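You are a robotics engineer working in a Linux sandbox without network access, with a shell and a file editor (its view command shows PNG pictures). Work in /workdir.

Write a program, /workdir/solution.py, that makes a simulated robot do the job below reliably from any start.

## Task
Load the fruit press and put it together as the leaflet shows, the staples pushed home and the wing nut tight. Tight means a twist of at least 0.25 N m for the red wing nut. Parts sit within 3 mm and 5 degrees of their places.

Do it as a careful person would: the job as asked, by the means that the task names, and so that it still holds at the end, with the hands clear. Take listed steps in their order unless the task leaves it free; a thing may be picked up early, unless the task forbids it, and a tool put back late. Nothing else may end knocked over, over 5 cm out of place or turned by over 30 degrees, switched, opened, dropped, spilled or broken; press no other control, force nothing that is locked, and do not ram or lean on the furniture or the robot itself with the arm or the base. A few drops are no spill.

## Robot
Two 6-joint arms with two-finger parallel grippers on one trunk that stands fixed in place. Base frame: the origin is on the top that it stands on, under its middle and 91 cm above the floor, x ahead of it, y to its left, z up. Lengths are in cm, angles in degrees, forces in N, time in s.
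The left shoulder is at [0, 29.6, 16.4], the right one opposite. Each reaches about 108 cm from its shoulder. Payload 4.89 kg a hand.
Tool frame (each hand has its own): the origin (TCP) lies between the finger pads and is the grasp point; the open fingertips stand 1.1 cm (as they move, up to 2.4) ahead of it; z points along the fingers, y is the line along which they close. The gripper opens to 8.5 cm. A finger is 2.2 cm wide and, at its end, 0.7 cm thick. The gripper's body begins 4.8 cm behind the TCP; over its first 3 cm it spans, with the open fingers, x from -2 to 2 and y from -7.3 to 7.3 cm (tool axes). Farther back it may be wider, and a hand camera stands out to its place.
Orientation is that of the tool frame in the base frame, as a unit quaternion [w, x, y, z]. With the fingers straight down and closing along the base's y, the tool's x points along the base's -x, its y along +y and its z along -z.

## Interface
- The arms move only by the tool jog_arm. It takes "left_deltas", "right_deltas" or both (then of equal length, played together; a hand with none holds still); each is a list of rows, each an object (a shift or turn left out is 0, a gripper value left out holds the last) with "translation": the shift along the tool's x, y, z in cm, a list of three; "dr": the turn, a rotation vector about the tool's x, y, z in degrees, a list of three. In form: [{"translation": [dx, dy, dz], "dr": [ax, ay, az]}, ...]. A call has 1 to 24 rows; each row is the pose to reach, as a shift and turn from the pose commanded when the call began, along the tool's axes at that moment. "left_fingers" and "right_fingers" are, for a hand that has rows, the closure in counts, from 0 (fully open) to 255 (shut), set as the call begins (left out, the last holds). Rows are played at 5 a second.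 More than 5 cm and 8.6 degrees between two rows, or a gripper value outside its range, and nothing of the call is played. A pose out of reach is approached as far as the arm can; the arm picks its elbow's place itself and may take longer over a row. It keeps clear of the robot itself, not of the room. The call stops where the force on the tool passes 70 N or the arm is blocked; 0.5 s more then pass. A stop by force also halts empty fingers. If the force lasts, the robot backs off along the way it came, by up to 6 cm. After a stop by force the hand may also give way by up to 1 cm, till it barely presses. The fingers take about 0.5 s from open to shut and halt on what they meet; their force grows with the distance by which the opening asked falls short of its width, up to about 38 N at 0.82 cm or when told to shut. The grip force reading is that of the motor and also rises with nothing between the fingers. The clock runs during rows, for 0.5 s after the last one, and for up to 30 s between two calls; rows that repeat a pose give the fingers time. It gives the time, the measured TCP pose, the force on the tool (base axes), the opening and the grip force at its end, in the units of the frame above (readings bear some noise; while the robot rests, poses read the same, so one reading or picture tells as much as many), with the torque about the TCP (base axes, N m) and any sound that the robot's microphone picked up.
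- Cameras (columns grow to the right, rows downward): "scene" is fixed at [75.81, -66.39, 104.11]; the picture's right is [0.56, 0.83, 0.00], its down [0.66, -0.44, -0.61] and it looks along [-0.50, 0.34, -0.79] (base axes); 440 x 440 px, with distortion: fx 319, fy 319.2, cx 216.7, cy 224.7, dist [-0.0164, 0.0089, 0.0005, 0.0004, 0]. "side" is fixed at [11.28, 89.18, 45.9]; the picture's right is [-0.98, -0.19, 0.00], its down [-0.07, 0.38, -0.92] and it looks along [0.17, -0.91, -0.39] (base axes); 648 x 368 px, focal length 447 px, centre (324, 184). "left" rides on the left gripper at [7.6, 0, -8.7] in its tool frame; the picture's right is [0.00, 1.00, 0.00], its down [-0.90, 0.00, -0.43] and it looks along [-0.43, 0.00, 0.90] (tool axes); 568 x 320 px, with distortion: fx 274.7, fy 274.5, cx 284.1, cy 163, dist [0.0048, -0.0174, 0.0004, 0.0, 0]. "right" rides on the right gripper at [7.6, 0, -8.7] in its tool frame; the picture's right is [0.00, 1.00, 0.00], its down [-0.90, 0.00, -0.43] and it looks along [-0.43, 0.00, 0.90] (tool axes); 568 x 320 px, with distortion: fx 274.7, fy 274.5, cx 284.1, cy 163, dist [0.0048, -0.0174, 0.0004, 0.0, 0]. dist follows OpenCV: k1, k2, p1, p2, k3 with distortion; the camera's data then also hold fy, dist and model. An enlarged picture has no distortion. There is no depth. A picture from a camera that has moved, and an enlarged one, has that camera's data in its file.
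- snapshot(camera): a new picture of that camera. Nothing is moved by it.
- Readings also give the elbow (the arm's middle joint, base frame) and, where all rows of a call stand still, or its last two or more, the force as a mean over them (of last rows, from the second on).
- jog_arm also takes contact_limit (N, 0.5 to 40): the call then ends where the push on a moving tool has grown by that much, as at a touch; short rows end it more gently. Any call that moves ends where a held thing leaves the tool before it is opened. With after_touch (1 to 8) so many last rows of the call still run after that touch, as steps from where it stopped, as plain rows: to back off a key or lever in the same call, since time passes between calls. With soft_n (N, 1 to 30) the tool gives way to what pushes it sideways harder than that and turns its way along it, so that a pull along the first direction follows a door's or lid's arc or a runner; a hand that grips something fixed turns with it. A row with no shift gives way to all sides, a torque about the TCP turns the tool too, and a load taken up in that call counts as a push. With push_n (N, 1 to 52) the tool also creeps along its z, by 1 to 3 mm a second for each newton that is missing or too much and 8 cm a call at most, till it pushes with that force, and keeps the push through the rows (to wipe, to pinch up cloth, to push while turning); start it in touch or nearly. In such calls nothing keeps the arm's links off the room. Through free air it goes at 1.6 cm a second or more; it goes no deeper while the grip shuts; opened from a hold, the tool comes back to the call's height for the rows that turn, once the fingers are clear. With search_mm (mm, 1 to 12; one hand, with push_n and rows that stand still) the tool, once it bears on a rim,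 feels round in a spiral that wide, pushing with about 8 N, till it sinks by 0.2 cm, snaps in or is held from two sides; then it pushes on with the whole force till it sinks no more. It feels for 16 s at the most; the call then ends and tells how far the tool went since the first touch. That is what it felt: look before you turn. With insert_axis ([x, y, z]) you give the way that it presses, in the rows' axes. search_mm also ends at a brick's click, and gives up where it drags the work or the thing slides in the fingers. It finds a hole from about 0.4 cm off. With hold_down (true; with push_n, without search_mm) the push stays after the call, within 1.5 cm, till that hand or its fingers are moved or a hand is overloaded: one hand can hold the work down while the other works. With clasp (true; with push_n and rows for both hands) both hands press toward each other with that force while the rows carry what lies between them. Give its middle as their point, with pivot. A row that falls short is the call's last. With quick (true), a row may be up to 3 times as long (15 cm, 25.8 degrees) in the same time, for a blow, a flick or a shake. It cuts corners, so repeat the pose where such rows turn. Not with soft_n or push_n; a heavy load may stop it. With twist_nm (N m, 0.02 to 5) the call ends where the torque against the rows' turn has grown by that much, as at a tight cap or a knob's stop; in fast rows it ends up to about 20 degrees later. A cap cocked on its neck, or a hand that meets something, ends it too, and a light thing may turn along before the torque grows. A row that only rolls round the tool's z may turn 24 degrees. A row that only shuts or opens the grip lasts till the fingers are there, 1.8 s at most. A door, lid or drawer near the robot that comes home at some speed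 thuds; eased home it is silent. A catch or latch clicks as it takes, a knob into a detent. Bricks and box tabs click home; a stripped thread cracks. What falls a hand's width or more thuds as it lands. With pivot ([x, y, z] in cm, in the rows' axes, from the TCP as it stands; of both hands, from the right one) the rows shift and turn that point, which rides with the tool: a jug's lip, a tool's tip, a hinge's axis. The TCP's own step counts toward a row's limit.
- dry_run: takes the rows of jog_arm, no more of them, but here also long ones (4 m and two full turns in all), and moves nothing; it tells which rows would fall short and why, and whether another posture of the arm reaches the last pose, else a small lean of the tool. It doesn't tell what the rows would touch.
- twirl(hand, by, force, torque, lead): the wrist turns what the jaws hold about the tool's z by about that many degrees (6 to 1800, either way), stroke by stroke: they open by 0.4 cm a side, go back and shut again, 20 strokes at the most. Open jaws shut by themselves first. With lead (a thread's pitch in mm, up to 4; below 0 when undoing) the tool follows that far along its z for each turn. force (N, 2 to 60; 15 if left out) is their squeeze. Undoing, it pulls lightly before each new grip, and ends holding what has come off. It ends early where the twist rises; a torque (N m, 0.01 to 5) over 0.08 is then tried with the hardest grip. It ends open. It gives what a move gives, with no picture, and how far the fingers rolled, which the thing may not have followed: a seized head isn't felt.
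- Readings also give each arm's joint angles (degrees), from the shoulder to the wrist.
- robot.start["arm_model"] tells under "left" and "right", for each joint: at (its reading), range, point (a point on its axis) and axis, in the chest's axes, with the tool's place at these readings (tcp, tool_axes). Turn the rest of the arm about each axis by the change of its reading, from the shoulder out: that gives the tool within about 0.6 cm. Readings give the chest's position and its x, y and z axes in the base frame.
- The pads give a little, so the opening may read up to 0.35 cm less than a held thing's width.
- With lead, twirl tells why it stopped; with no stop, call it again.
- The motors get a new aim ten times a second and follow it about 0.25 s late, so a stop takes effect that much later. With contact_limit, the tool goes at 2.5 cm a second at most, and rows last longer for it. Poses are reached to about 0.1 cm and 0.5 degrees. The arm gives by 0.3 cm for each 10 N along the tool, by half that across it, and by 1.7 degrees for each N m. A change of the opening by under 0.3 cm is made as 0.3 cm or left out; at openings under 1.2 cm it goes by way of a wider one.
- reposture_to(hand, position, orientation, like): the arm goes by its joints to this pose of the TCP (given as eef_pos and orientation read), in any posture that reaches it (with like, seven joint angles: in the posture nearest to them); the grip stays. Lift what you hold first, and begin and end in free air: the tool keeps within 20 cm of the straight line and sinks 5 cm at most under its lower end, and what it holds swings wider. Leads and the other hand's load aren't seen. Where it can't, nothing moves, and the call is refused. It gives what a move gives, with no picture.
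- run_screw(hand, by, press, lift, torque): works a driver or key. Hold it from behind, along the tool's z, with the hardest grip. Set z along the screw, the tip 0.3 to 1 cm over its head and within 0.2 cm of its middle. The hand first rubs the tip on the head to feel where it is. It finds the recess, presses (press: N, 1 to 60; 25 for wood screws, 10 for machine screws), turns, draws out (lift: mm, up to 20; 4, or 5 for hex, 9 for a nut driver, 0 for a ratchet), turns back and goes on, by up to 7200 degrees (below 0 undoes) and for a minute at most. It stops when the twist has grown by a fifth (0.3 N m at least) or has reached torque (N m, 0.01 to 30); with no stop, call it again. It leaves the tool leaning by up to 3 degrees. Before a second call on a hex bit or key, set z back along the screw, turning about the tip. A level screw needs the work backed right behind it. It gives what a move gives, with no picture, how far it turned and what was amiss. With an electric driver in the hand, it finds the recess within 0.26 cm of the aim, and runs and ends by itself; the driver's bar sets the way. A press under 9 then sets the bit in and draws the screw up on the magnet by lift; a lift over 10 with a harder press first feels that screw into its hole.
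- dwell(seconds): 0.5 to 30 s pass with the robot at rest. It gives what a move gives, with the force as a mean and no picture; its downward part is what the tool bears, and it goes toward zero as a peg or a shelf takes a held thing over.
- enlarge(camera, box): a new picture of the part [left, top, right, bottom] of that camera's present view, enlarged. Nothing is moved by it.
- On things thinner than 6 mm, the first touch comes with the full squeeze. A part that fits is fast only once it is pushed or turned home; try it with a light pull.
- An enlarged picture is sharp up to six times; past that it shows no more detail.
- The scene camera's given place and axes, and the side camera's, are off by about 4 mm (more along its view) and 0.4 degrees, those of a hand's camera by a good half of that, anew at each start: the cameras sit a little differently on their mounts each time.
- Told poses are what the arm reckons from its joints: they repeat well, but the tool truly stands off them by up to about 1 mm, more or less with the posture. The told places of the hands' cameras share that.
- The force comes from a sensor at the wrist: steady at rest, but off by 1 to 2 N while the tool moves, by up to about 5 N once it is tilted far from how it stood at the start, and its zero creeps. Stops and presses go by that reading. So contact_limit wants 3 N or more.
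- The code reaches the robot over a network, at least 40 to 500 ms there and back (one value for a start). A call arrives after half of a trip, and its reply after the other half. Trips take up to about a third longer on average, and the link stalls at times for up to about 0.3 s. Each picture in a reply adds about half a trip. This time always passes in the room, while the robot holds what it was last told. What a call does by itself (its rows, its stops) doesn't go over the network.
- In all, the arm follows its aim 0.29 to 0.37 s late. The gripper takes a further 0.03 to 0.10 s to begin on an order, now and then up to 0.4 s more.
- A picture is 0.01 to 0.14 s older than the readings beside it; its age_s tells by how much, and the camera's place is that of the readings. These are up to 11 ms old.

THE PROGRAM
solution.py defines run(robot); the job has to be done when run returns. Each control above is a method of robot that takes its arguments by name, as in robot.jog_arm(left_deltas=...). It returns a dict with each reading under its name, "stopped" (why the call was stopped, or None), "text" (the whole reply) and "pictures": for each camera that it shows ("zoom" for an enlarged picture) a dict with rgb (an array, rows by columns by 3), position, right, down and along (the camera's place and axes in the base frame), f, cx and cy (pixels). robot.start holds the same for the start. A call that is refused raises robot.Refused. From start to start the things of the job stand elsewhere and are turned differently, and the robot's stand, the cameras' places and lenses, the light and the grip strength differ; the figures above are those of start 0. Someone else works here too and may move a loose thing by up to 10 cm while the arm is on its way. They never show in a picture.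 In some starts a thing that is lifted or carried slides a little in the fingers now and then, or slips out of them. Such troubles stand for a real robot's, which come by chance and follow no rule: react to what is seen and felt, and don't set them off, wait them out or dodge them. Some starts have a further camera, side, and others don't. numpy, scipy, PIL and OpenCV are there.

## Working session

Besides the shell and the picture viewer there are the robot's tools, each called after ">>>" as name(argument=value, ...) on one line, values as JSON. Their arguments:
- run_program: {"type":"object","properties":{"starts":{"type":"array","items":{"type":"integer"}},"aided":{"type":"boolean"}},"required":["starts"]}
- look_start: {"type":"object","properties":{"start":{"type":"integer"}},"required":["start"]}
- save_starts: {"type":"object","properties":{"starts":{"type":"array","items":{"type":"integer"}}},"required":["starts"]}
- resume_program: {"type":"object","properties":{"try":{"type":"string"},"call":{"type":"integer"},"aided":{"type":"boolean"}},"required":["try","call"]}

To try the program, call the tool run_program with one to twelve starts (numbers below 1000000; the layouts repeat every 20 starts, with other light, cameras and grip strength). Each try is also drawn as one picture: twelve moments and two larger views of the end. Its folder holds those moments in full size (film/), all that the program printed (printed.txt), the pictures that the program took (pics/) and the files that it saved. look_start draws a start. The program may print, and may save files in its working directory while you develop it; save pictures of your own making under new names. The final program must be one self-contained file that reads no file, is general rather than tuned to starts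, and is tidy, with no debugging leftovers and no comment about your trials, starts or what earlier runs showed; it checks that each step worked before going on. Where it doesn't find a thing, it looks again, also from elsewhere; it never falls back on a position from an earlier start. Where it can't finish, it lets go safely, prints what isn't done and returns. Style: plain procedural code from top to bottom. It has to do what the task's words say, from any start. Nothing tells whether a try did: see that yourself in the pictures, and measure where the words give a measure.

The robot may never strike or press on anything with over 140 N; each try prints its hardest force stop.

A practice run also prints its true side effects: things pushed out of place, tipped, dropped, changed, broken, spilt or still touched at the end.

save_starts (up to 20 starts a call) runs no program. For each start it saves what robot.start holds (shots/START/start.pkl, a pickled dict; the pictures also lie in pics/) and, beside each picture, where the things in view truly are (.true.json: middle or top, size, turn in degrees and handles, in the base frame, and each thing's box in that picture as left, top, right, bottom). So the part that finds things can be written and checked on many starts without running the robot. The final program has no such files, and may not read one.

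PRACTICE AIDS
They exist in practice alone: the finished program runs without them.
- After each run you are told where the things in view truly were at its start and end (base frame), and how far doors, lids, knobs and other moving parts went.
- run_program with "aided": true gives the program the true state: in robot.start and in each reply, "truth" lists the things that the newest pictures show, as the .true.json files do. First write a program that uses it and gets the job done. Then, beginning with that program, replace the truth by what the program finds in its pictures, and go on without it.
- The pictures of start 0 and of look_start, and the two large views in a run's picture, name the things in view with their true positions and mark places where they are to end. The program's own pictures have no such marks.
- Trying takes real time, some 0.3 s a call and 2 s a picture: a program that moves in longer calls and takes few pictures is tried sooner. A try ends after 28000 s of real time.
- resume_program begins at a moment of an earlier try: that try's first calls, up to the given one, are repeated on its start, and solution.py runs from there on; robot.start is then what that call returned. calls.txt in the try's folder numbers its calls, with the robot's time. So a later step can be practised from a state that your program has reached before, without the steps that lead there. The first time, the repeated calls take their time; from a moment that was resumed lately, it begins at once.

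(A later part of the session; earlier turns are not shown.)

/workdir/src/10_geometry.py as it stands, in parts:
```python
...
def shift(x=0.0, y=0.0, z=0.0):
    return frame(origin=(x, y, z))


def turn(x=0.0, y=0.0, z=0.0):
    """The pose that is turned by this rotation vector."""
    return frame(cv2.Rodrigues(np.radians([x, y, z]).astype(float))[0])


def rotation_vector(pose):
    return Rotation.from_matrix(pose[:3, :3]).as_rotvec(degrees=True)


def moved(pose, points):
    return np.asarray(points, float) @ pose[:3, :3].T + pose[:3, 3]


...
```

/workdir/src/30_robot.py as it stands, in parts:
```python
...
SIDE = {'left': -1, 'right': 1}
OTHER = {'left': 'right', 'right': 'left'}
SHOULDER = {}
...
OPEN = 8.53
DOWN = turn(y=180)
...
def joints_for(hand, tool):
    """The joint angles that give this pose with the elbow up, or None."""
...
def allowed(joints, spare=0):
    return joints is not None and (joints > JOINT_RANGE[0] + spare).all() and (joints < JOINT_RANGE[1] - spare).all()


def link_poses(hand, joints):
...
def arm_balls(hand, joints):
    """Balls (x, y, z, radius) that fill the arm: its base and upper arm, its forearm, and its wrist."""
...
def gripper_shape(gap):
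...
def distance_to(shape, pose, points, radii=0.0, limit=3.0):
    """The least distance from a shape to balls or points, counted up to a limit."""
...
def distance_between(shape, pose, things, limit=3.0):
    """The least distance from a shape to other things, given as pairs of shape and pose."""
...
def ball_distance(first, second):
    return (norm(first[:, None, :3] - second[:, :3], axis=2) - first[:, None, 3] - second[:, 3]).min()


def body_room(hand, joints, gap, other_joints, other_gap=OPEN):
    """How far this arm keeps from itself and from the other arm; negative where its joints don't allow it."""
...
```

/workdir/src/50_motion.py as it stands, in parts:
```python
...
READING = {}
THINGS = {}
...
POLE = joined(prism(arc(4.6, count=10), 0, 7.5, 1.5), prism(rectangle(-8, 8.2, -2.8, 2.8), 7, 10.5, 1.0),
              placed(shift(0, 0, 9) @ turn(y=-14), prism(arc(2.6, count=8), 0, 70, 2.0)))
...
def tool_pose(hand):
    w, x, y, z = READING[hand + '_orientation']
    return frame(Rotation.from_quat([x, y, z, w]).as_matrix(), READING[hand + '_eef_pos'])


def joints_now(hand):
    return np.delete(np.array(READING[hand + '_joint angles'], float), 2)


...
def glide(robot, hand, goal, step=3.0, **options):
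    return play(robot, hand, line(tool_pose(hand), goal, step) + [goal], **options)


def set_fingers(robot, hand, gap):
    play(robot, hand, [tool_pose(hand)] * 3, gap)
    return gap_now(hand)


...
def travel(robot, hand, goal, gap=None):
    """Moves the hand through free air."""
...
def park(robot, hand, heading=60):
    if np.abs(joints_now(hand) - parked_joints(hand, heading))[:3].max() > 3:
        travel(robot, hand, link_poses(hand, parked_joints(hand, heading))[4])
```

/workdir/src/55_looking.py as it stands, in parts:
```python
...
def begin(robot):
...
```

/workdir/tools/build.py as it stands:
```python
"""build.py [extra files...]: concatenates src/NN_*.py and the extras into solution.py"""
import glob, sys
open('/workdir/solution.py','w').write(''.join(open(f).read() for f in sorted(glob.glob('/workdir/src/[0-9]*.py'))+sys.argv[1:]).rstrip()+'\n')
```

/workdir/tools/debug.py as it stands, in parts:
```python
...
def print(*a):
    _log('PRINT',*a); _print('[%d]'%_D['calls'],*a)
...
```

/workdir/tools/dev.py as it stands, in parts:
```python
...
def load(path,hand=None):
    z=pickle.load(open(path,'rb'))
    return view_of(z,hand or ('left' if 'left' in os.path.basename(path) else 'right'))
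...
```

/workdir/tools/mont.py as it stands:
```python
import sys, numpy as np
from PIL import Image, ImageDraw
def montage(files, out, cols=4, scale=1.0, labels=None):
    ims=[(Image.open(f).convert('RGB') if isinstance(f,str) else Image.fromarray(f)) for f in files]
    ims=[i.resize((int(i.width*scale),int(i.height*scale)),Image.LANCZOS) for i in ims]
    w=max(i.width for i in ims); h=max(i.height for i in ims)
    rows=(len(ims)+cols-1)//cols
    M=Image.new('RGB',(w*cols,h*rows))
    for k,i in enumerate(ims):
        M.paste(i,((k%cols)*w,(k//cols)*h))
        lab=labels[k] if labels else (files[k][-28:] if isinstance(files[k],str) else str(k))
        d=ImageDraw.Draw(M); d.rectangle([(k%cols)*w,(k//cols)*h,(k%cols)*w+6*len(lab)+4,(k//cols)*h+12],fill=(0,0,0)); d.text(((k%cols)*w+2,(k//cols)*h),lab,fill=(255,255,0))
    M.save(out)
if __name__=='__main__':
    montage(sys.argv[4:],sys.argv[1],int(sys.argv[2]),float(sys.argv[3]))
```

```bash
cd /workdir; cat > tools/p_dry.py <<'E'

def run(robot):
    import pickle
    begin(robot)
    THINGS['unseen'] = {'kind': 'unseen', 'pose': np.eye(4)}
    park(robot,'right'); park(robot,'left')
    dice=np.random.default_rng(int(abs(robot.start['left_eef_pos'][0])*100))
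    out=[]
    for n in range(500):
        hand=('left','right')[n%2]
        while True:
            p=np.array([dice.uniform(8,55),-SIDE[hand]*dice.uniform(-20,60),dice.uniform(2,35)])
            tool=shift(*p)@turn(*dice.normal(size=2)*28,0)@turn(z=dice.uniform(-180,180))@DOWN
            j=joints_for(hand,tool)
            if j is None or j[2]>166 or not allowed(np.r_[j[:2],100,j[3:]]): continue
            r=body_room(hand,np.r_[j[:2],min(j[2],160.9),j[3:]],OPEN,joints_now(OTHER[hand]))
            if (r<1.5 and r>-2) or (j[2]>157 and r>-2): break
        j0=joints_now(hand); mid=np.r_[j[0],j[1]-5,j[2]-28,j[3]-33,j[4:]]
        js=[j0+(mid-j0)*t for t in np.linspace(0,1,7)[1:]]+[mid+(j-mid)*t for t in 1-np.linspace(1,0,19)[1:]**1.5]
        base=tool_pose(hand); steps=[inv(base)@link_poses(hand,q)[4] for q in js]
        try:
            r=robot.dry_run(**{hand+'_deltas':[{'translation':s[:3,3].tolist(),'dr':rotation_vector(s).tolist()} for s in steps]})
            r={k:v for k,v in r.items() if k not in('pictures','truth')}
        except robot.Refused as e: r={'refused':str(e)}
        if n<3: print(r)
        out.append((hand,js,joints_now(OTHER[hand]),r))
    pickle.dump((out,SHOULDER),open('dry.pkl','wb'))
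E
python3 tools/build.py tools/p_dry.py
```

```text
(no output)
```

>>> run_program(starts=[46], aided=true)

```text
start 46: the program ran to its end; ended at 169 s after 502 calls; force stops 0; side effects: none; picture: runs/014_start46/film.png
truly, at the start (base frame, cm): fruit press pan middle [30.0, 3.5, 9.5], turned -90.0 degrees; press basket half middle [45.6, 40.4, 5.2], turned 143.0 degrees; basket staple middle [20.1, 39.1, 4.0], turned -86.0 degrees; apple pulp bag middle [41.1, -15.0, 3.8], turned 59.0 degrees; half moon board middle [19.8, -18.3, 2.6], turned 176.0 degrees; pressing block middle [26.5, 50.5, 1.2], turned 104.0 degrees; press basket half middle [29.4, 35.2, 5.5], turned -86.0 degrees; basket staple middle [19.7, 44.1, 4.0], turned -86.0 degrees; apple pulp bag middle [31.9, -19.5, 3.8], turned -90.0 degrees; half moon board middle [9.1, -29.1, 1.4], turned -176.0 degrees; pressing block middle [40.7, 22.6, 2.4], turned -165.0 degrees; pressure plate middle [48.6, -30.8, 1.8], turned 59.0 degrees; brass thrust washer middle [28.5, -36.9, 2.2], turned -90.0 degrees; red wing nut middle [28.5, -30.1, 2.7], turned 0.0 degrees; fruit press leaflet middle [59.2, 4.9, 13.3], turned -89.0 degrees; tulip bunch middle [96.1, 3.5, 21.7], turned -90.0 degrees
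truly, at the end (base frame, cm): fruit press pan middle [30.0, 3.5, 9.5], turned -90.0 degrees; press basket half middle [45.6, 40.4, 5.2], turned 143.0 degrees; basket staple middle [20.1, 39.1, 4.0], turned -86.0 degrees; apple pulp bag middle [41.1, -15.0, 3.8], turned 59.0 degrees; half moon board middle [19.8, -18.3, 2.6], turned 176.0 degrees; pressing block middle [26.5, 50.5, 1.2], turned 104.0 degrees; press basket half middle [29.4, 35.2, 5.5], turned -86.0 degrees; basket staple middle [19.7, 44.1, 4.0], turned -86.0 degrees; apple pulp bag middle [31.9, -19.5, 3.8], turned -90.0 degrees; half moon board middle [9.1, -29.1, 1.4], turned -176.0 degrees; pressing block middle [40.7, 22.6, 2.4], turned -165.0 degrees; pressure plate middle [48.6, -30.8, 1.8], turned 59.0 degrees; brass thrust washer middle [28.5, -36.9, 2.2], turned -90.0 degrees; red wing nut middle [28.5, -30.1, 2.7], turned 0.0 degrees
{'stopped': None, 'text': "left hand would fall short: row 22, 23, 24 (row 22: the arm would meet the robot's body; short by 0.9 cm and 0.0 degrees; no clear posture reaches the last pose from here; it does with the tool turned by [9.0, 11.0, -4.0] degrees about the base axes)", 'left hand would fall short': "row 22, 23, 24 (row 22: the arm would meet the robot's body; short by 0.9 cm and 0.0 degrees; no clear posture reaches the last pose from here; it does with the tool turned by [9.0, 11.0, -4.0] degrees about the base axes)"}
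{'stopped': None, 'text': "right hand would fall short: row 10, 11, 12, 13, 14, 15, 16, 17, 18, 19, 20, 21, 22, 23, 24 (row 10: the arm would meet the robot's body; short by 1.1 cm and 0.0 degrees; no clear posture reaches the last pose from here; it does with the tool turned by [14.0, 5.0, -2.0] degrees about the base axes)", 'right hand would fall short': "row 10, 11, 12, 13, 14, 15, 16, 17, 18, 19, 20, 21, 22, 23, 24 (row 10: the arm would meet the robot's body; short by 1.1 cm and 0.0 degrees; no clear posture reaches the last pose from here; it does with the tool turned by [14.0, 5.0, -2.0] degrees about the base axes)"}
{'stopped': None, 'text': 'every row is in reach', 'every row is in reach': ''}
```

```bash
cd /workdir; cat > /tmp/a.py <<'E'
exec(open('/workdir/tools/dev.py').read())
import re,collections
out,S=pickle.load(open('runs/014_start46/dry.pkl','rb')); SHOULDER.update(S)
rows=[]; why=collections.Counter()
for hand,js,oj,r in out:
    t=r.get('text',r.get('refused'))
    m=re.search(r'row (\d+): ([^;]*);',t)
    first=int(m.group(1))-1 if m else 24
    why[m.group(2) if m else t[:40]]+=1
    if 'refused' in r: continue
    for i,j in enumerate(js[:first+1]):
        if i>=first-3: rows.append((hand,j,oj,i==first,i))
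print(why)
pickle.dump(rows,open('/tmp/rows.pkl','wb'))
def parts(hand,j,oj):
    inner,middle,outer=arm_balls(hand,j); tool=link_poses(hand,j)[4]
    return (ball_distance(outer,inner[:5]),ball_distance(outer,inner[5:]),distance_to(gripper_shape(OPEN),tool,inner[:,:3],inner[:,3],9),distance_to(gripper_shape(OPEN),tool,middle[:,:3],middle[:,3],9),
       ball_distance(np.vstack([middle,outer]),np.vstack(arm_balls(OTHER[hand],oj))),distance_to(POLE,np.eye(4),np.vstack([middle,outer,inner[5:]])[:,:3],np.vstack([middle,outer,inner[5:]])[:,3],9),distance_between(gripper_shape(OPEN),tool,[(POLE,np.eye(4))],9))
P=np.array([parts(h,j,o) for h,j,o,b,i in rows]); J=np.array([r[1] for r in rows]); B=np.array([r[3] for r in rows])
pickle.dump((P,J,B),open('/tmp/pjb.pkl','wb'))
print('max elbow ok',np.sort(J[~B,2])[-20:])
good=P.min(1)>2
print('bad with room>2:',(B&good).sum(),np.sort(J[B&good,2]))
for k in np.where(B&(J[:,2]<157.5)&(P.min(1)>0.4))[0][:45]: print(rows[k][0][0],rows[k][4],J[k].round(),P[k].round(1))
E
python3 /tmp/a.py
```

```text
Counter({'every row is in reach': 191, "the arm would meet the robot's body": 177, 'the arm would meet the other arm': 71, 'joint 6 at its end (1 is at the shoulder)': 54, "the arm can't take that pose from this posture": 7})
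max elbow ok [159.24 159.24 159.25 159.27 159.28 159.29 159.35 159.36 159.42 159.44 159.44 159.47 159.48 159.56 159.61 159.63 159.73 159.94 160.09 160.4 ]
bad with room>2: 126 [ 12.69  15.58  22.79  26.44  27.18  29.31  32.67  35.78  37.88  41.09  43.94  44.61  44.83  46.27  46.86  47.37  47.88  50.38  51.65  52.13  52.52  52.54  53.42  54.04
  57.62  59.49  60.51  61.94  62.51  63.6   64.54  65.38  68.23  68.36  68.39  68.39  68.57  68.84  69.56  70.58  70.59  70.95  71.4   71.54  71.84  72.61  73.24  73.79
  74.66  75.84  81.52  83.11  83.28  84.09  85.79  86.41  86.52  92.51  95.2   98.85 101.32 101.81 105.08 107.76 107.82 110.75 116.2  116.97 117.15 121.79 124.44 125.13
 126.99 128.26 128.5  128.91 129.31 130.67 132.49 132.78 133.58 137.68 155.7  158.59 158.72 158.94 158.97 158.98 159.11 159.13 159.23 159.24 159.4  159.43 159.46 159.47
 159.6  159.63 159.65 159.71 159.77 159.78 159.81 159.84 159.9  159.9  159.92 160.   160.03 160.07 160.1  160.11 160.11 160.15 160.23 160.23 160.27 160.31 160.31 160.42
 160.48 160.58 160.64 160.73 160.76 160.76]
r 5 [ 64.   0.  58.  63.  92. -90.] [59.4 27.7  9.   6.9 13.1  9.   9. ]
l 20 [-43. -44. 138.  80.  88. -83.] [15.8 13.2  1.5  7.4 39.   3.1  9. ]
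l 5 [  69.    6.   72.   91.  127. -119.] [54.2 27.6  9.   3.8  2.6  9.   9. ]
l 5 [-86. -47. 134.  79.  65. 136.] [19.9 17.1  6.9  9.  22.9  8.3  9. ]
r 16 [-39. -25. 153. 102. 112.  87.] [ 7.6  7.6  0.8  4.8 43.1  9.   9. ]
r 5 [  46.   11.   73.   41.  145. -107.] [50.3 28.   9.   1.3 15.3  9.   9. ]
r 4 [  48.   -7.   69.   56.   91. -118.] [52.8 27.8  9.   8.  19.5  9.   9. ]
l 7 [ 60.   1.  73.  88.  88. 117.] [53.5 27.6  9.   8.2  6.5  9.   9. ]
r 19 [ 52.  47. 156. 248. 121. -97.] [ 5.5  4.5  9.   2.2 29.8  7.   7.5]
l 8 [ 63.  39.  90. 139. 160. 159.] [47.  28.   9.   1.2  0.4  9.   9. ]
r 5 [ 54.  41.  27.   3.  52. -92.] [61.9 23.7  9.   5.   6.5  9.   9. ]
l 5 [ 84.  30.  97. 225. 139.  19.] [43.2 21.3  9.   0.9  4.1  3.3  9. ]
r 5 [-113.  -67.  111.   47.   91.  115.] [26.3 23.1  8.4  6.9 24.4  9.   9. ]
r 5 [  -3.  -40.  138.  141.   66. -147.] [17.3 15.7  9.   9.  42.6  9.   9. ]
l 5 [ 65.  46.  13.  18. 109. -79.] [64.8 25.5  9.   2.5  2.3  7.2  9. ]
l 4 [  52.    8.   71.   56.   94. -124.] [52.  27.8  9.   8.  11.6  9.   9. ]
r 4 [  50.    1.  102.  136.  139. -128.] [39.8 27.9  9.   2.8 12.3  9.   9. ]
l 19 [  7. -30. 154. 105.  99. 112.] [ 7.   7.1  1.   6.5 44.4  9.   9. ]
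r 20 [ 56.  -3. 149. 103. 120.  46.] [10.7  9.8  0.5  5.1 33.2  5.9  9. ]
r 16 [ 12. -15. 132.  65.  86.  31.] [17.3 14.   0.9  8.  40.2  9.   9. ]
l 5 [ 63.   8.  67.  77.  83. -77.] [56.2 27.7  9.   7.6  0.9  9.   9. ]
r 4 [  17.   -5.   87.   75.  133. -132.] [47.4 27.7  9.   3.5 37.2  9.   9. ]
r 5 [ 63.  30.  41.  50.  92. -90.] [64.1 27.9  9.   6.3  1.9  9.   9. ]
r 8 [73. -1. 70. 76. 91. 97.] [55.  27.7  9.   7.4  7.2  9.   8. ]
r 17 [-132.  -41.  128.   47.  103. -163.] [15.2 14.1  0.6  5.3 34.2  9.   9. ]
l 5 [ 52.  21.  53.  38.  56. 102.] [59.5 28.   9.   9.   6.5  9.   9. ]
r 7 [ 64.  -0.  68.  78.  83. -75.] [55.4 27.7  9.   7.6  7.5  9.   9. ]
r 4 [  41.   33.   53.   63.  119. -105.] [61.5 27.7  9.   3.3 23.7  9.   9. ]
r 20 [-126.  -60.  132.   63.   82.  -86.] [16.4 13.7  0.5  7.8 30.7  9.   9. ]
l 4 [  48.    5.   76.   80.   91. -107.] [52.5 27.6  9.   7.2 14.8  9.   9. ]
r 4 [  25.  -10.   83.   60.  140. -125.] [47.7 27.8  9.   2.5 32.3  9.   9. ]
r 4 [  58.    4.   65.   66.  129. -100.] [57.  27.7  9.   2.2 13.1  9.   9. ]
r 5 [  21.  -34.  124.   67.   95. -138.] [21.5 20.3  6.1  7.8 34.3  9.   9. ]
l 4 [  32.    2.   71.   67.   52. -124.] [54.6 27.7  9.   9.  23.4  9.   9. ]
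r 15 [ 64.   6.  83.  69.  96. -63.] [48.6 27.7  9.   4.2  0.7  9.   8.6]
l 5 [ -10.  -27.  132.  147.   96. -166.] [20.9 18.2  9.   7.9 46.3  9.   9. ]
l 5 [ 60.  19.  45.  23.  82. 135.] [57.1 26.5  9.   7.4  4.5  9.   9. ]
r 5 [ 62. -13. 112.  90. 150.  72.] [33.5 25.6  9.   1.  12.6  9.   9. ]
l 8 [ 48.   1.  75.  78.  51. 124.] [52.9 27.7  9.   9.   9.6  9.   9. ]
l 5 [  56.   28.   38.   28.   70. -131.] [61.4 27.9  9.   9.   4.3  9.   9. ]
r 11 [  5. -56. 140.  80. 110. -78.] [13.3 12.5  0.9  3.1 39.8  9.   9. ]
r 5 [ 97.  -2. 117.  47. 134. 146.] [23.9 23.   8.5  3.5 23.9  1.5  5.3]
r 17 [ 66.   3.  90.  78. 113. -52.] [45.9 27.7  9.   2.6  0.9  9.   9. ]
l 5 [ 62. -10.  84. 107.  65. -49.] [48.5 27.7  9.   9.  10.2  9.   9. ]
l 9 [ 51. -52. 141.  80. 115.  60.] [12.7 12.1  0.9  4.9 34.4  9.   9. ]
```

```bash
cd /workdir; cat > /tmp/b.py <<'E'
exec(open('/workdir/tools/dev.py').read())
import re,collections
out,S=pickle.load(open('runs/014_start46/dry.pkl','rb')); SHOULDER.update(S)
def parts(hand,j,oj):
    inner,middle,outer=arm_balls(hand,j); tool=link_poses(hand,j)[4]; oth=np.vstack(arm_balls(OTHER[hand],oj)); mv=np.vstack([middle,outer,inner[-10:]])
    og=(gripper_shape(OPEN),link_poses(OTHER[hand],oj)[4])
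    return np.array((ball_distance(outer,inner),distance_to(gripper_shape(OPEN),tool,inner[:,:3],inner[:,3],9),distance_to(gripper_shape(OPEN),tool,middle[:,:3],middle[:,3],9),
       ball_distance(mv,oth),distance_to(*og,mv[:,:3],mv[:,3],19),distance_to(gripper_shape(OPEN),tool,oth[:,:3],oth[:,3],19),distance_between(gripper_shape(OPEN),tool,[og],19),
       distance_to(POLE,np.eye(4),mv[:,:3],mv[:,3],9),distance_between(gripper_shape(OPEN),tool,[(POLE,np.eye(4))],9)))
G=collections.defaultdict(list)
for hand,js,oj,r in out:
    t=r['text']; m=re.search(r'row (\d+): ([^;]*);',t)
    first=int(m.group(1))-1 if m else 24
    if m and first>=7: G[m.group(2)].append((hand,first,js[first],parts(hand,js[first],oj),parts(hand,js[first-1],oj),js[first-1]))
    if not m: G['ok'].append((hand,23,js[23],parts(hand,js[23],oj)))
for k,L in G.items():
    print('==',k,len(L))
    if k=='ok':
        P=np.array([x[3] for x in L]); print(np.sort(P,0)[:4]); continue
    if 'body' in k: L=[x for x in L if x[2][2]<158]
    L=sorted(L,key=lambda x:-x[3].min())[:22 if 'meet' in k else 5]
    for x in L: print(x[0][0],x[1],x[2].round().astype(int),x[3].round(1),'prev %.1f'%x[4].min())
E
python3 /tmp/b.py
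```

```text
== the arm would meet the robot's body 134
r 19 [ 52  47 156 248 121 -97] [ 4.5  9.   2.2 23.  19.  19.  19.   7.   7.5] prev 2.3
l 19 [ -80   20  139   86   99 -160] [14.1  1.7  7.  60.  19.  19.  19.   9.   9. ] prev 2.5
l 20 [-43 -44 138  80  88 -83] [13.2  1.5  7.4 28.4 19.  19.  19.   5.9  9. ] prev 1.5
l 17 [-139  -50  126   42   88  -85] [13.7  1.5  5.3 36.9 19.  19.  19.   9.   9. ] prev 1.7
l 13 [ 58 -67 140  82 115 -88] [12.7  1.3  3.3 41.5 19.  19.  19.   9.   9. ] prev 1.8
r 19 [ -60  -27  130   58   80 -116] [14.2  1.2  7.9 30.1 19.  19.  19.   9.   9. ] prev 1.9
l 15 [ 20  -9 137  71 117 -95] [12.8  1.1  4.5 38.9 19.  19.  19.   9.   9. ] prev 1.2
r 15 [ 27 -27 140  78 115 -67] [12.3  1.1  1.7 35.8 19.  19.  19.   9.   9. ] prev 1.5
r 19 [ -36  -28  130   53   96 -130] [13.4  1.   7.7 32.2 19.  19.  19.   9.   9. ] prev 1.1
r 20 [-59 -27 133  58 122 122] [13.8  1.   4.6 30.  19.  19.  19.   9.   9. ] prev 1.5
l 17 [  4 -51 145  91  94 -92] [10.9  1.   6.8 41.6 19.  19.  19.   9.   9. ] prev 0.9
r 16 [  5 -47 128  48  81 117] [13.9  1.   9.  39.6 19.  19.  19.   9.   9. ] prev 1.5
l 19 [  7 -30 154 105  99 112] [ 7.   1.   6.5 44.4 19.  19.  19.   9.   9. ] prev 0.9
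l 9 [ 51 -52 141  80 115  60] [12.1  0.9  4.9 34.4 19.  19.  19.   9.   9. ] prev 0.9
l 16 [ -84  -26  130   55   81 -164] [14.   0.9  8.  33.2 19.  19.  19.   9.   9. ] prev 1.4
r 16 [ 12 -15 132  65  86  31] [14.   0.9  8.  40.2 19.  19.  19.   9.   9. ] prev 1.7
r 11 [  5 -56 140  80 110 -78] [12.5  0.9  3.1 39.8 19.  19.  19.   9.   9. ] prev 1.4
l 15 [-126  -61  133   68   87  -92] [14.3  0.8  7.4 30.8 19.  19.  19.   9.   9. ] prev 1.8
r 16 [-39 -25 153 102 112  87] [ 7.6  0.8  4.8 32.3 19.  19.  19.   9.   9. ] prev 0.2
l 12 [-54 -51 136  72  76  69] [12.9  0.8  9.  24.5 19.  19.  19.   3.   9. ] prev 0.9
r 23 [ 40 -36 154 111  85  -3] [ 6.4  0.8  8.2 36.8 19.  19.  19.   9.   6.4] prev 0.9
l 17 [ 19 -66 133  63 115  89] [14.   0.7  4.3 37.9 19.  19.  19.   9.   9. ] prev 1.1
== ok 191
[[ 1.2  -1.63 -1.81  3.34 12.96  3.11 19.    1.43  0.84]
 [ 3.15 -1.58 -1.66  5.08 14.38  6.74 19.    2.88  1.65]
 [ 3.22 -1.34 -1.45  6.1  17.8   7.72 19.    3.39  2.02]
 [ 3.32 -1.08 -1.43  6.27 19.    8.18 19.    3.39  3.8 ]]
== the arm would meet the other arm 24
l 8 [ 48   1  75  78  51 124] [27.7  9.   9.   9.6 19.   2.2 19.   9.   9. ] prev 1.7
l 18 [ 66   2  88  69 119 -24] [27.7  9.   1.3  1.3 19.   8.6 19.   9.   9. ] prev 1.3
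l 12 [ 62   5  93 104 123 -15] [27.7  9.   1.2  2.  19.   6.2 19.   9.   9. ] prev 1.2
l 10 [ 63   6  99 132 145  77] [27.9  9.   1.   2.2 19.   5.  19.   9.   9. ] prev 1.0
r 7 [ 72   1  77  87 118 -16] [27.6  9.   1.7  3.3 19.   0.9 19.   9.   9. ] prev 1.5
r 18 [ 63  10  75  78 116   1] [27.7  9.   4.3  0.9 19.   5.  19.   9.   9. ] prev 1.4
r 17 [ 66   3  90  78 113 -52] [27.7  9.   2.6  0.9 19.   6.3 19.   9.   9. ] prev 1.0
r 15 [ 64   6  83  69  96 -63] [27.7  9.   4.2  0.7 19.   4.5 19.   9.   8.6] prev 1.1
r 12 [ 63  17  68  91 120  63] [27.6  9.   4.2  1.2 19.   0.5 19.   9.   9. ] prev 1.1
l 14 [59 34 65 79 86  6] [27.7  9.   7.7  6.  19.   0.5 19.   9.   9. ] prev 1.1
l 8 [ 63  39  90 139 160 159] [28.   9.   1.2  0.4 19.   8.9 19.   9.   9. ] prev 0.3
l 10 [ 64  16  59  20  93 -69] [25.6  9.   1.4  0.3 19.   6.2 19.   9.   9. ] prev 1.3
l 16 [ 66   4  86  85 120 153] [27.6  9.   4.2  0.3 19.   1.4 19.   9.   9. ] prev 0.9
r 7 [ 64   0  68  78  83 -75] [27.7  9.   7.6  7.5 19.   0.2 19.   9.   9. ] prev 1.0
l 8 [63 23 33 26 92 70] [27.1  9.   5.9  4.6 19.   0.  19.   9.   9. ] prev 1.6
r 15 [ 64  26  55  78 126 -13] [27.7  9.   1.   0.  19.   5.1 19.   9.   9. ] prev 0.7
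r 8 [73 -1 70 76 91 97] [27.7  9.   7.4  7.2 19.  -0.1 19.   9.   8. ] prev -0.2
r 8 [60 58 26 28 95 96] [27.5  9.   4.3  6.9 11.5 -0.2 19.   9.   9. ] prev 0.1
r 8 [ 56  33  23  25  81 -28] [26.9  9.   3.4  6.  19.  -0.5 19.   9.   9. ] prev -0.0
r 10 [ 62  11  90 138 132 -19] [28.   9.  -0.8  1.4 19.   6.6 19.   9.   9. ] prev -0.8
r 12 [ 64  16  54  58 103 -10] [27.8  9.   3.   2.2 19.  -1.2 19.   9.   9. ] prev -0.4
l 11 [ 83  15  62  35 138 -28] [28.1  9.  -1.7  0.7 19.   1.2 19.   8.2  9. ] prev -1.7
```

```bash
cd /workdir; cat > /tmp/b.py <<'E'
exec(open('/workdir/tools/dev.py').read())
import re,collections
out,S=pickle.load(open('runs/014_start46/dry.pkl','rb')); SHOULDER.update(S)
def near(hand,j):
    inner,middle,outer=arm_balls(hand,j); tool=link_poses(hand,j)[4]
    g=gripper_shape(OPEN); P=moved(tool,g['edges'][:,:3])
    D=norm(P[:,None]-inner[:,:3],axis=2)-inner[:,3]; a,b=np.unravel_index(D.argmin(),D.shape)
    col=moved(inv(link_poses(hand,j)[0]),P[a])
    return D.min(),b,g['edges'][a,:3],np.hypot(*col[:2]),col[2],distance_to(g,tool,inner[:,:3],inner[:,3],9)
B=[];O=[]
for hand,js,oj,r in out:
    t=r['text']; m=re.search(r'row (\d+): ([^;]*);',t)
    first=int(m.group(1))-1 if m else 24
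    if m and first>=7 and 'body' in m.group(2) and js[first][2]<158: B.append(near(hand,js[first]))
    if first>=7 : O.append(near(hand,js[first-1]))
print('bad')
for x in sorted(B,key=lambda x:(x[1],-x[0])):
    if x[0]>-0.3 and x[0]<4: print('%.1f ball %d'%x[:2],x[2].round(1),'r %.1f z %.1f  model %.1f'%x[3:])
print('ok')
for x in sorted(O,key=lambda x:(x[1],x[0])):
    if x[0]<0.6: print('%.1f ball %d'%x[:2],x[2].round(1),'r %.1f z %.1f  model %.1f'%x[3:])
E
python3 /tmp/b.py | head -120
```

```text
bad
2.6 ball 0 [ 0.8 -4.9  1. ] r 9.5 z -12.5  model 1.7
3.0 ball 2 [1.1 5.4 0.2] r 9.1 z -7.3  model 0.5
1.6 ball 3 [0.3 4.9 1. ] r 7.8 z -1.7  model 1.5
3.1 ball 4 [ 0.3 -4.9  1. ] r 6.8 z 8.3  model 0.4
2.1 ball 4 [ 1.1 -5.1  0.8] r 6.9 z 6.7  model 1.3
2.1 ball 4 [-0.8 -4.9  1. ] r 8.2 z 1.1  model 1.1
1.9 ball 4 [ 0.8 -4.9  1. ] r 6.4 z 6.9  model 1.0
1.8 ball 4 [1.1 5.1 0.8] r 7.6 z 4.7  model 0.9
1.7 ball 4 [0.8 4.9 1. ] r 3.4 z 9.1  model 0.7
1.7 ball 4 [-1.1  5.1  0.8] r 7.4 z 4.6  model 0.6
1.4 ball 4 [-1.1 -4.6  1. ] r 7.6 z 1.8  model -0.5
1.2 ball 4 [ 1.1 -4.6  1. ] r 3.1 z 8.7  model 0.2
0.8 ball 4 [ 1.2  7.3 -3.3] r 6.3 z 5.0  model 0.3
3.0 ball 5 [-1.2  7.3 -3.3] r 11.9 z -3.4  model 0.7
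2.0 ball 5 [-1.1  5.1  0.8] r 10.0 z 3.7  model 0.9
2.0 ball 5 [-1.1  5.4  0.2] r 10.0 z 0.4  model 1.1
1.9 ball 5 [-1.1  4.6  1. ] r 8.5 z -3.5  model 0.7
1.9 ball 5 [-1.1  5.1  0.8] r 8.2 z 5.1  model -1.0
1.8 ball 5 [ 1.4 -7.3 -4. ] r 9.9 z -3.8  model 0.8
1.5 ball 5 [-1.1 -5.4  0.2] r 8.7 z -6.0  model 0.2
1.5 ball 5 [-5.7  1.4 -7.6] r 9.2 z -0.1  model 0.1
1.2 ball 5 [ 0.3 -4.2  1. ] r 8.5 z 6.3  model -0.0
1.2 ball 5 [-1.1 -5.4  0.2] r 9.7 z -2.2  model 0.3
1.0 ball 5 [-0.8 -4.9  1. ] r 9.8 z 5.6  model 0.3
1.0 ball 5 [ 1.2  7.3 -3.3] r 10.3 z 2.6  model -0.3
3.2 ball 7 [10.3 -2.3 -8.3] r 13.7 z -3.0  model 0.5
2.5 ball 7 [-1.4  7.3 -5.6] r 14.4 z -3.3  model 1.0
2.1 ball 7 [ 0.2 -7.3 -3.3] r 13.9 z 3.3  model 1.0
1.8 ball 7 [ 0.8 -4.9  1. ] r 14.0 z 4.8  model 0.9
1.8 ball 7 [ 0.8 -4.9  1. ] r 13.9 z 2.3  model 0.9
1.7 ball 7 [ 0.8 -4.9  1. ] r 12.8 z 6.6  model 0.6
1.6 ball 7 [1.1 4.6 1. ] r 13.1 z -0.3  model 0.2
1.6 ball 7 [ 1.1 -4.6  1. ] r 13.3 z 1.1  model -0.5
1.2 ball 7 [-1.4 -7.3 -3.5] r 11.8 z 0.4  model -0.2
1.2 ball 7 [0.8 4.9 1. ] r 11.7 z 3.2  model 0.1
1.1 ball 7 [ 0.8 -4.9  1. ] r 11.4 z 4.8  model -0.1
1.1 ball 7 [ 0.8 -4.9  1. ] r 10.8 z 4.5  model 0.1
1.0 ball 7 [10.3 -2.3 -9.8] r 14.7 z 0.2  model -0.8
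1.0 ball 7 [-1.1 -4.6  1. ] r 11.4 z 5.7  model 0.6
0.9 ball 7 [-1.4 -7.3 -3.5] r 11.2 z 4.0  model -1.3
0.9 ball 7 [-1.1  4.6  1. ] r 9.6 z 6.3  model -0.3
0.4 ball 7 [10.3  2.3 -8.3] r 14.0 z 0.4  model -1.1
0.3 ball 7 [10.3 -1.9 -7.9] r 13.9 z 1.6  model -1.7
0.3 ball 7 [10.3  1.9 -7.9] r 12.2 z 4.8  model -0.8
0.2 ball 7 [10.3 -1.2 -7.9] r 11.7 z 5.7  model -1.1
2.6 ball 9 [ 1.4 -7.3 -3.5] r 16.1 z -0.1  model -0.1
2.4 ball 9 [ 0.8 -4.9  1. ] r 16.4 z 2.1  model 1.5
2.1 ball 9 [ 1.4 -7.1 -3.2] r 17.0 z -0.7  model -0.2
2.1 ball 9 [ 1.1 -5.4  0.2] r 18.3 z 1.8  model 0.6
2.1 ball 9 [-1.1  4.6  1. ] r 17.4 z 4.8  model -0.1
2.0 ball 9 [1.1 4.6 1. ] r 15.8 z 6.3  model 1.2
2.0 ball 9 [-1.2  7.3 -3.3] r 18.4 z 3.0  model 0.6
1.9 ball 9 [0.8 4.9 1. ] r 15.9 z 3.9  model 0.5
1.8 ball 9 [-0.3 -4.9  1. ] r 15.0 z 7.3  model 0.8
1.8 ball 9 [-1.1  4.6  1. ] r 15.4 z 6.3  model 1.0
1.8 ball 9 [-1.1 -4.6  1. ] r 16.5 z 3.0  model 1.0
1.7 ball 9 [ 1.4  7.3 -6.6] r 19.6 z -0.6  model 0.6
1.6 ball 9 [1.1 4.6 1. ] r 16.5 z 7.6  model 0.5
1.6 ball 9 [ 0.8 -4.9  1. ] r 16.6 z 6.1  model 0.2
1.6 ball 9 [-5.7  1.8 -8. ] r 15.5 z -3.9  model -0.2
1.5 ball 9 [ 0.8 -4.9  1. ] r 16.3 z 2.5  model -0.3
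1.2 ball 9 [-0.8  4.9  1. ] r 18.1 z 4.4  model 0.8
1.1 ball 9 [ 1.4  7.3 -3.5] r 20.5 z 1.8  model -0.9
1.1 ball 9 [ 1.4  7.2 -7.2] r 20.1 z 1.1  model 0.5
1.1 ball 9 [1.1 4.2 0.8] r 21.6 z -1.6  model 0.1
1.0 ball 9 [ 0.8 -4.9  1. ] r 16.3 z 6.1  model -0.7
0.8 ball 9 [10.3  1.2 -7.9] r 17.0 z -0.2  model 0.8
0.7 ball 9 [ 1.4 -7.3 -3.5] r 21.1 z 2.8  model -0.4
0.3 ball 9 [ 1.4 -7.3 -3.5] r 19.2 z 4.0  model -0.9
0.9 ball 12 [-0.8 -4.9  1. ] r 14.0 z 10.6  model 0.7
1.5 ball 13 [ 0.8 -4.9  1. ] r 14.7 z 12.9  model 1.5
ok
0.0 ball 7 [10.3 -2.3 -8.3] r 11.9 z 1.4  model -1.3
-0.0 ball 9 [10.3 -1.9 -7.9] r 17.9 z 2.3  model -1.6
```

```bash
cd /workdir; cat > tools/p_dry.py <<'E'

def run(robot):
    import pickle
    np.set_printoptions(precision=2,suppress=True)
    begin(robot)
    THINGS['unseen'] = {'kind': 'unseen', 'pose': np.eye(4)}
    park(robot,'right'); park(robot,'left')
    del THINGS['unseen']
    L=shift(40,5,36)@turn(x=-55)@DOWN
    R=shift(40,-16,40)@turn(x=45)@DOWN
    travel(robot,'left',L); travel(robot,'right',R)
    dice=np.random.default_rng(1); out=[]
    for gaps in ((2.2,4.0),(8.5,8.5)):
      set_fingers(robot,'left',gaps[0]); set_fingers(robot,'right',gaps[1])
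      for n in range(110):
        while True:
            goal=shift(*moved(L,(0,0,1.5))+dice.normal(size=3)*1.5)@turn(x=dice.uniform(-10,80))@turn(y=dice.uniform(-40,40))@turn(z=dice.uniform(-100,100))@DOWN
            js=[joints_for('right',goal@shift(z=-b)) for b in (12,0)]
            if all(allowed(j,10) for j in js) and body_room('right',js[0],gaps[1],joints_now('left'),gaps[0])>2.9: break
        start=goal@shift(z=-12); base=tool_pose('right')
        v=rotation_vector(inv(base)@start)
        poses=[shift(*(start-base)[:3,3]*t)@base@turn(*v*t) for t in (.25,.5,.75,1)]+[goal@shift(z=-b) for b in np.linspace(9.5,0,20)]
        steps=[inv(base)@p for p in poses]
        r=robot.dry_run(right_deltas=[{'translation':s[:3,3].tolist(),'dr':rotation_vector(s).tolist()} for s in steps])
        out.append((gaps,poses,joints_now('left'),tool_pose('left'),r['text']))
    pickle.dump((out,SHOULDER),open('dry.pkl','wb'))
    park(robot,'right'); park(robot,'left')
    goal=shift(28.46,-36.84,10.05)@turn(z=-21)@DOWN
    travel(robot,'right',shift(z=6)@goal); print(joints_now('right'))
    for z in (0,-2,-4,-6,-8):
        glide(robot,'right',shift(z=z)@goal,1.0); print(z,tool_pose('right')[:3,3],joints_now('right'),READING['text'][:0],[v for k,v in READING.items() if 'right hand out' in k])
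        if tool_pose('right')[2,3]<4.8: break
    goal=shift(24,-38,12)@DOWN
    glide(robot,'right',shift(z=5)@tool_pose('right'),1.0)
    glide(robot,'right',goal,1.0); print(tool_pose('right')[:3,3],joints_now('right')); print(READING['text'][:900])
    glide(robot,'right',shift(18,-38,12)@DOWN,1.0); print(tool_pose('right')[:3,3],joints_now('right')); print([v for k,v in READING.items() if 'right hand out' in k])
    glide(robot,'right',shift(x=3)@tool_pose('right'),1.0); print(tool_pose('right')[:3,3],joints_now('right'))
E
python3 tools/build.py tools/p_dry.py
```

```text
(no output)
```

>>> run_program(starts=[41], aided=true)

```text
start 41: the program ran to its end; ended at 77 s after 243 calls; force stops 0; side effects: none; picture: runs/015_start41/film.png
truly, at the start (base frame, cm): fruit press pan middle [37.7, 0.3, 9.5], turned -89.0 degrees; press basket half middle [51.5, 34.4, 5.1], turned -123.0 degrees; basket staple middle [25.4, 34.9, 4.0], turned -92.0 degrees; apple pulp bag middle [15.7, -8.5, 2.6], turned 50.0 degrees; half moon board middle [42.8, -19.6, 2.6], turned -154.0 degrees; pressing block middle [46.9, 18.7, 2.4], turned -10.0 degrees; press basket half middle [34.4, 30.1, 5.5], turned -92.0 degrees; basket staple middle [25.6, 39.9, 4.0], turned -92.0 degrees; apple pulp bag middle [38.8, -49.9, 2.6], turned 179.0 degrees; half moon board middle [14.3, -25.0, 1.4], turned -87.0 degrees; pressing block middle [22.9, 19.4, 2.4], turned 34.0 degrees; pressure plate middle [21.7, -41.3, 2.4], turned 179.0 degrees; brass thrust washer middle [33.0, -41.9, 2.2], turned -92.0 degrees; red wing nut middle [33.2, -35.1, 2.7], turned -2.0 degrees; fruit press leaflet middle [62.7, -0.1, 13.3], turned -93.0 degrees; dark press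 board middle [34.9, -31.5, 1.6], turned -92.0 degrees
truly, at the end (base frame, cm): fruit press pan middle [37.7, 0.3, 9.5], turned -89.0 degrees; press basket half middle [51.5, 34.4, 5.1], turned -123.0 degrees; basket staple middle [25.4, 34.9, 4.0], turned -92.0 degrees; apple pulp bag middle [15.7, -8.5, 2.6], turned 50.0 degrees; half moon board middle [42.8, -19.6, 2.6], turned -154.0 degrees; pressing block middle [46.9, 18.7, 2.4], turned -10.0 degrees; press basket half middle [34.4, 30.1, 5.5], turned -92.0 degrees; basket staple middle [25.6, 39.9, 4.0], turned -92.0 degrees; apple pulp bag middle [38.8, -49.9, 2.6], turned 179.0 degrees; half moon board middle [14.3, -25.0, 1.4], turned -87.0 degrees; pressing block middle [22.9, 19.4, 2.4], turned 34.0 degrees; pressure plate middle [21.7, -41.3, 2.4], turned 179.0 degrees; brass thrust washer middle [33.0, -41.9, 2.2], turned -92.0 degrees; red wing nut middle [33.2, -35.1, 2.7], turned -2.0 degrees; dark press board middle [34.9, -31.5, 1.6], turned -92.0 degrees
[-22.7 -44.7 144.1  99.4  89.9  -1.7]
0 [ 28.42 -36.8   10.07] [-22.6 -40.9 152.2 111.4  89.9  -1.5]  []
-2 [ 28.47 -36.87   8.03] [-22.8 -38.2 154.8 116.6  89.9  -1.7]  []
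-4 [ 28.43 -36.83   6.02] [-22.1 -34.6 157.2 122.4  90.4  -1.1]  []
-6 [ 28.49 -36.88   4.94] [-22.8 -32.8 158.7 126.   89.9  -1.8]  ["row 2 (row 2: the arm would meet the robot's body; short by 0.9 cm and 0.0 degrees)"]
-8 [ 28.49 -36.88   4.95] [-22.8 -32.9 158.7 126.   89.9  -1.7]  ["row 1 (row 1: the arm would meet the robot's body; short by 1.0 cm and 0.0 degrees)"]
[ 27.27 -37.19  10.52] [-25.3 -45.6 152.6 107.   89.9 -10.2]
time: 74.3
left_eef_pos: [34.61, 64.8, 38.89]
left_orientation: [0.0, -0.259, 0.966, 0.002]
left_contact_force: [0.9, -0.5, 0.2]
left_torque: [0.06, 0.12, 0.0]
left_finger_gap: 8.47
left_grip_force: 0.0
left_joint angles: [-59.9, -20.1, 0.0, 100.1, 80.2, 90.2, -29.8]
left_elbow: [-0.72, 29.01, 56.3]
right_eef_pos: [27.27, -37.19, 10.52]
right_orientation: [0.001, 0.131, 0.991, 0.001]
right_contact_force: [0.7, -0.1, -0.1]
right_torque: [0.01, 0.1, -0.01]
right_finger_gap: 8.53
right_grip_force: 0.1
right_joint angles: [-25.3, -45.6, 0.0, 152.6, 107.0, 89.9, -10.2]
right_elbow: [-21.19, -28.41, 46.1]
right hand out of reach, approached as far as the arm can: row 2 (row 2: the arm would meet the robot's body; short by 0.6 cm and 3.0 degrees)
right joints allow a turn about the tool's z of: [180.0, -160.0]
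chest position: [0.01, 0.0, 16.39]
chest axes: [[1.0, 0.0, 0.0], [0.0, 1.0, 0.0], [0.
[ 27.27 -37.19  10.52] [-25.3 -45.6 152.5 107.1  89.9 -10.2]
["row 1 (row 1: the arm would meet the robot's body; short by 0.9 cm and 2.0 degrees)"]
[ 30.28 -37.13  10.5 ] [-21.5 -36.  150.2 114.3  89.9  -6.4]
```

```bash
cd /workdir; cat > /tmp/b.py <<'E'
exec(open('/workdir/tools/dev.py').read())
import re,collections
out,S=pickle.load(open('runs/015_start41/dry.pkl','rb')); SHOULDER.update(S)
why=collections.Counter(); R={}
for gaps,poses,lj,L,t in out:
    m=re.search(r'row (\d+): ([^;]*);',t); first=int(m.group(1))-1 if m else 24
    why[gaps,m.group(2) if m else 'ok']+=1
    if first<5: continue
    def d(p): return distance_between(gripper_shape(gaps[1]),p,[(gripper_shape(gaps[0]),L)],9)
    def d8(p): return distance_between(gripper_shape(OPEN),p,[(gripper_shape(OPEN),L)],9)
    def dr(p): return body_room('right',joints_for('right',p),gaps[1],lj,gaps[0])
    R.setdefault(gaps,[]).append((first,d(poses[min(first,23)]),d(poses[first-1]),d8(poses[min(first,23)]),dr(poses[min(first,23)]),norm((poses[min(first,23)]-L)[:3,3])))
print(why)
for g,L in R.items():
    A=np.array(L); print(g); print('bad: model dist at first bad',np.sort(A[A[:,0]<24,1]).round(1)); print(' open model',np.sort(A[A[:,0]<24,3]).round(1)); print(' body_room',np.sort(A[A[:,0]<24,4]).round(1)); print('ok at end',np.sort(A[A[:,0]==24,1]).round(1))
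E
python3 /tmp/b.py
```

```text
Counter({((2.2, 4.0), 'ok'): 110, ((8.5, 8.5), 'ok'): 110})
(2.2, 4.0)
bad: model dist at first bad []
 open model []
 body_room []
ok at end [-1.4 -1.4 -1.4 -1.4 -1.4 -1.4 -1.4 -1.4 -1.4 -1.3 -1.3 -1.2 -1.2 -1.2 -1.2 -1.2 -1.2 -1.1 -1.1 -1.1 -1.  -1.  -1.  -0.9 -0.9 -0.9 -0.9 -0.9 -0.9 -0.8 -0.8 -0.7 -0.7
 -0.7 -0.7 -0.7 -0.7 -0.7 -0.7 -0.6 -0.6 -0.6 -0.6 -0.6 -0.6 -0.6 -0.6 -0.6 -0.6 -0.6 -0.6 -0.6 -0.6 -0.6 -0.6 -0.6 -0.6 -0.6 -0.6 -0.6 -0.6 -0.6 -0.6 -0.6 -0.6 -0.6
 -0.5 -0.5 -0.5 -0.5 -0.5 -0.5 -0.5 -0.5 -0.5 -0.5 -0.5 -0.5 -0.5 -0.5 -0.4 -0.4 -0.4 -0.4 -0.4 -0.3 -0.3 -0.2 -0.2 -0.1 -0.1 -0.1 -0.1 -0.  -0.  -0.   0.1  0.1  0.1
  0.1  0.1  0.2  0.2  0.3  0.4  0.5  0.5  0.7  0.7  0.8]
(8.5, 8.5)
bad: model dist at first bad []
 open model []
 body_room []
ok at end [-1.6 -1.6 -1.4 -1.4 -1.4 -1.4 -1.4 -1.4 -1.4 -1.3 -1.3 -1.3 -1.3 -1.3 -1.2 -1.2 -1.2 -1.2 -1.2 -1.2 -1.2 -1.1 -1.1 -1.  -1.  -0.9 -0.8 -0.8 -0.8 -0.7 -0.7 -0.7 -0.7
 -0.6 -0.6 -0.6 -0.6 -0.6 -0.6 -0.6 -0.6 -0.5 -0.5 -0.5 -0.5 -0.5 -0.5 -0.5 -0.4 -0.4 -0.4 -0.3 -0.3 -0.3 -0.3 -0.3 -0.2 -0.2 -0.2 -0.2 -0.2 -0.2 -0.1 -0.1 -0.   0.
  0.1  0.1  0.1  0.2  0.2  0.2  0.3  0.3  0.3  0.3  0.3  0.3  0.3  0.4  0.4  0.4  0.5  0.5  0.6  0.6  0.6  0.6  0.6  0.6  0.7  0.8  0.8  0.8  0.8  0.9  0.9  0.9  1.
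  1.   1.3  1.3  1.4  1.5  1.5  1.7  1.8  1.9  2.   2. ]
```

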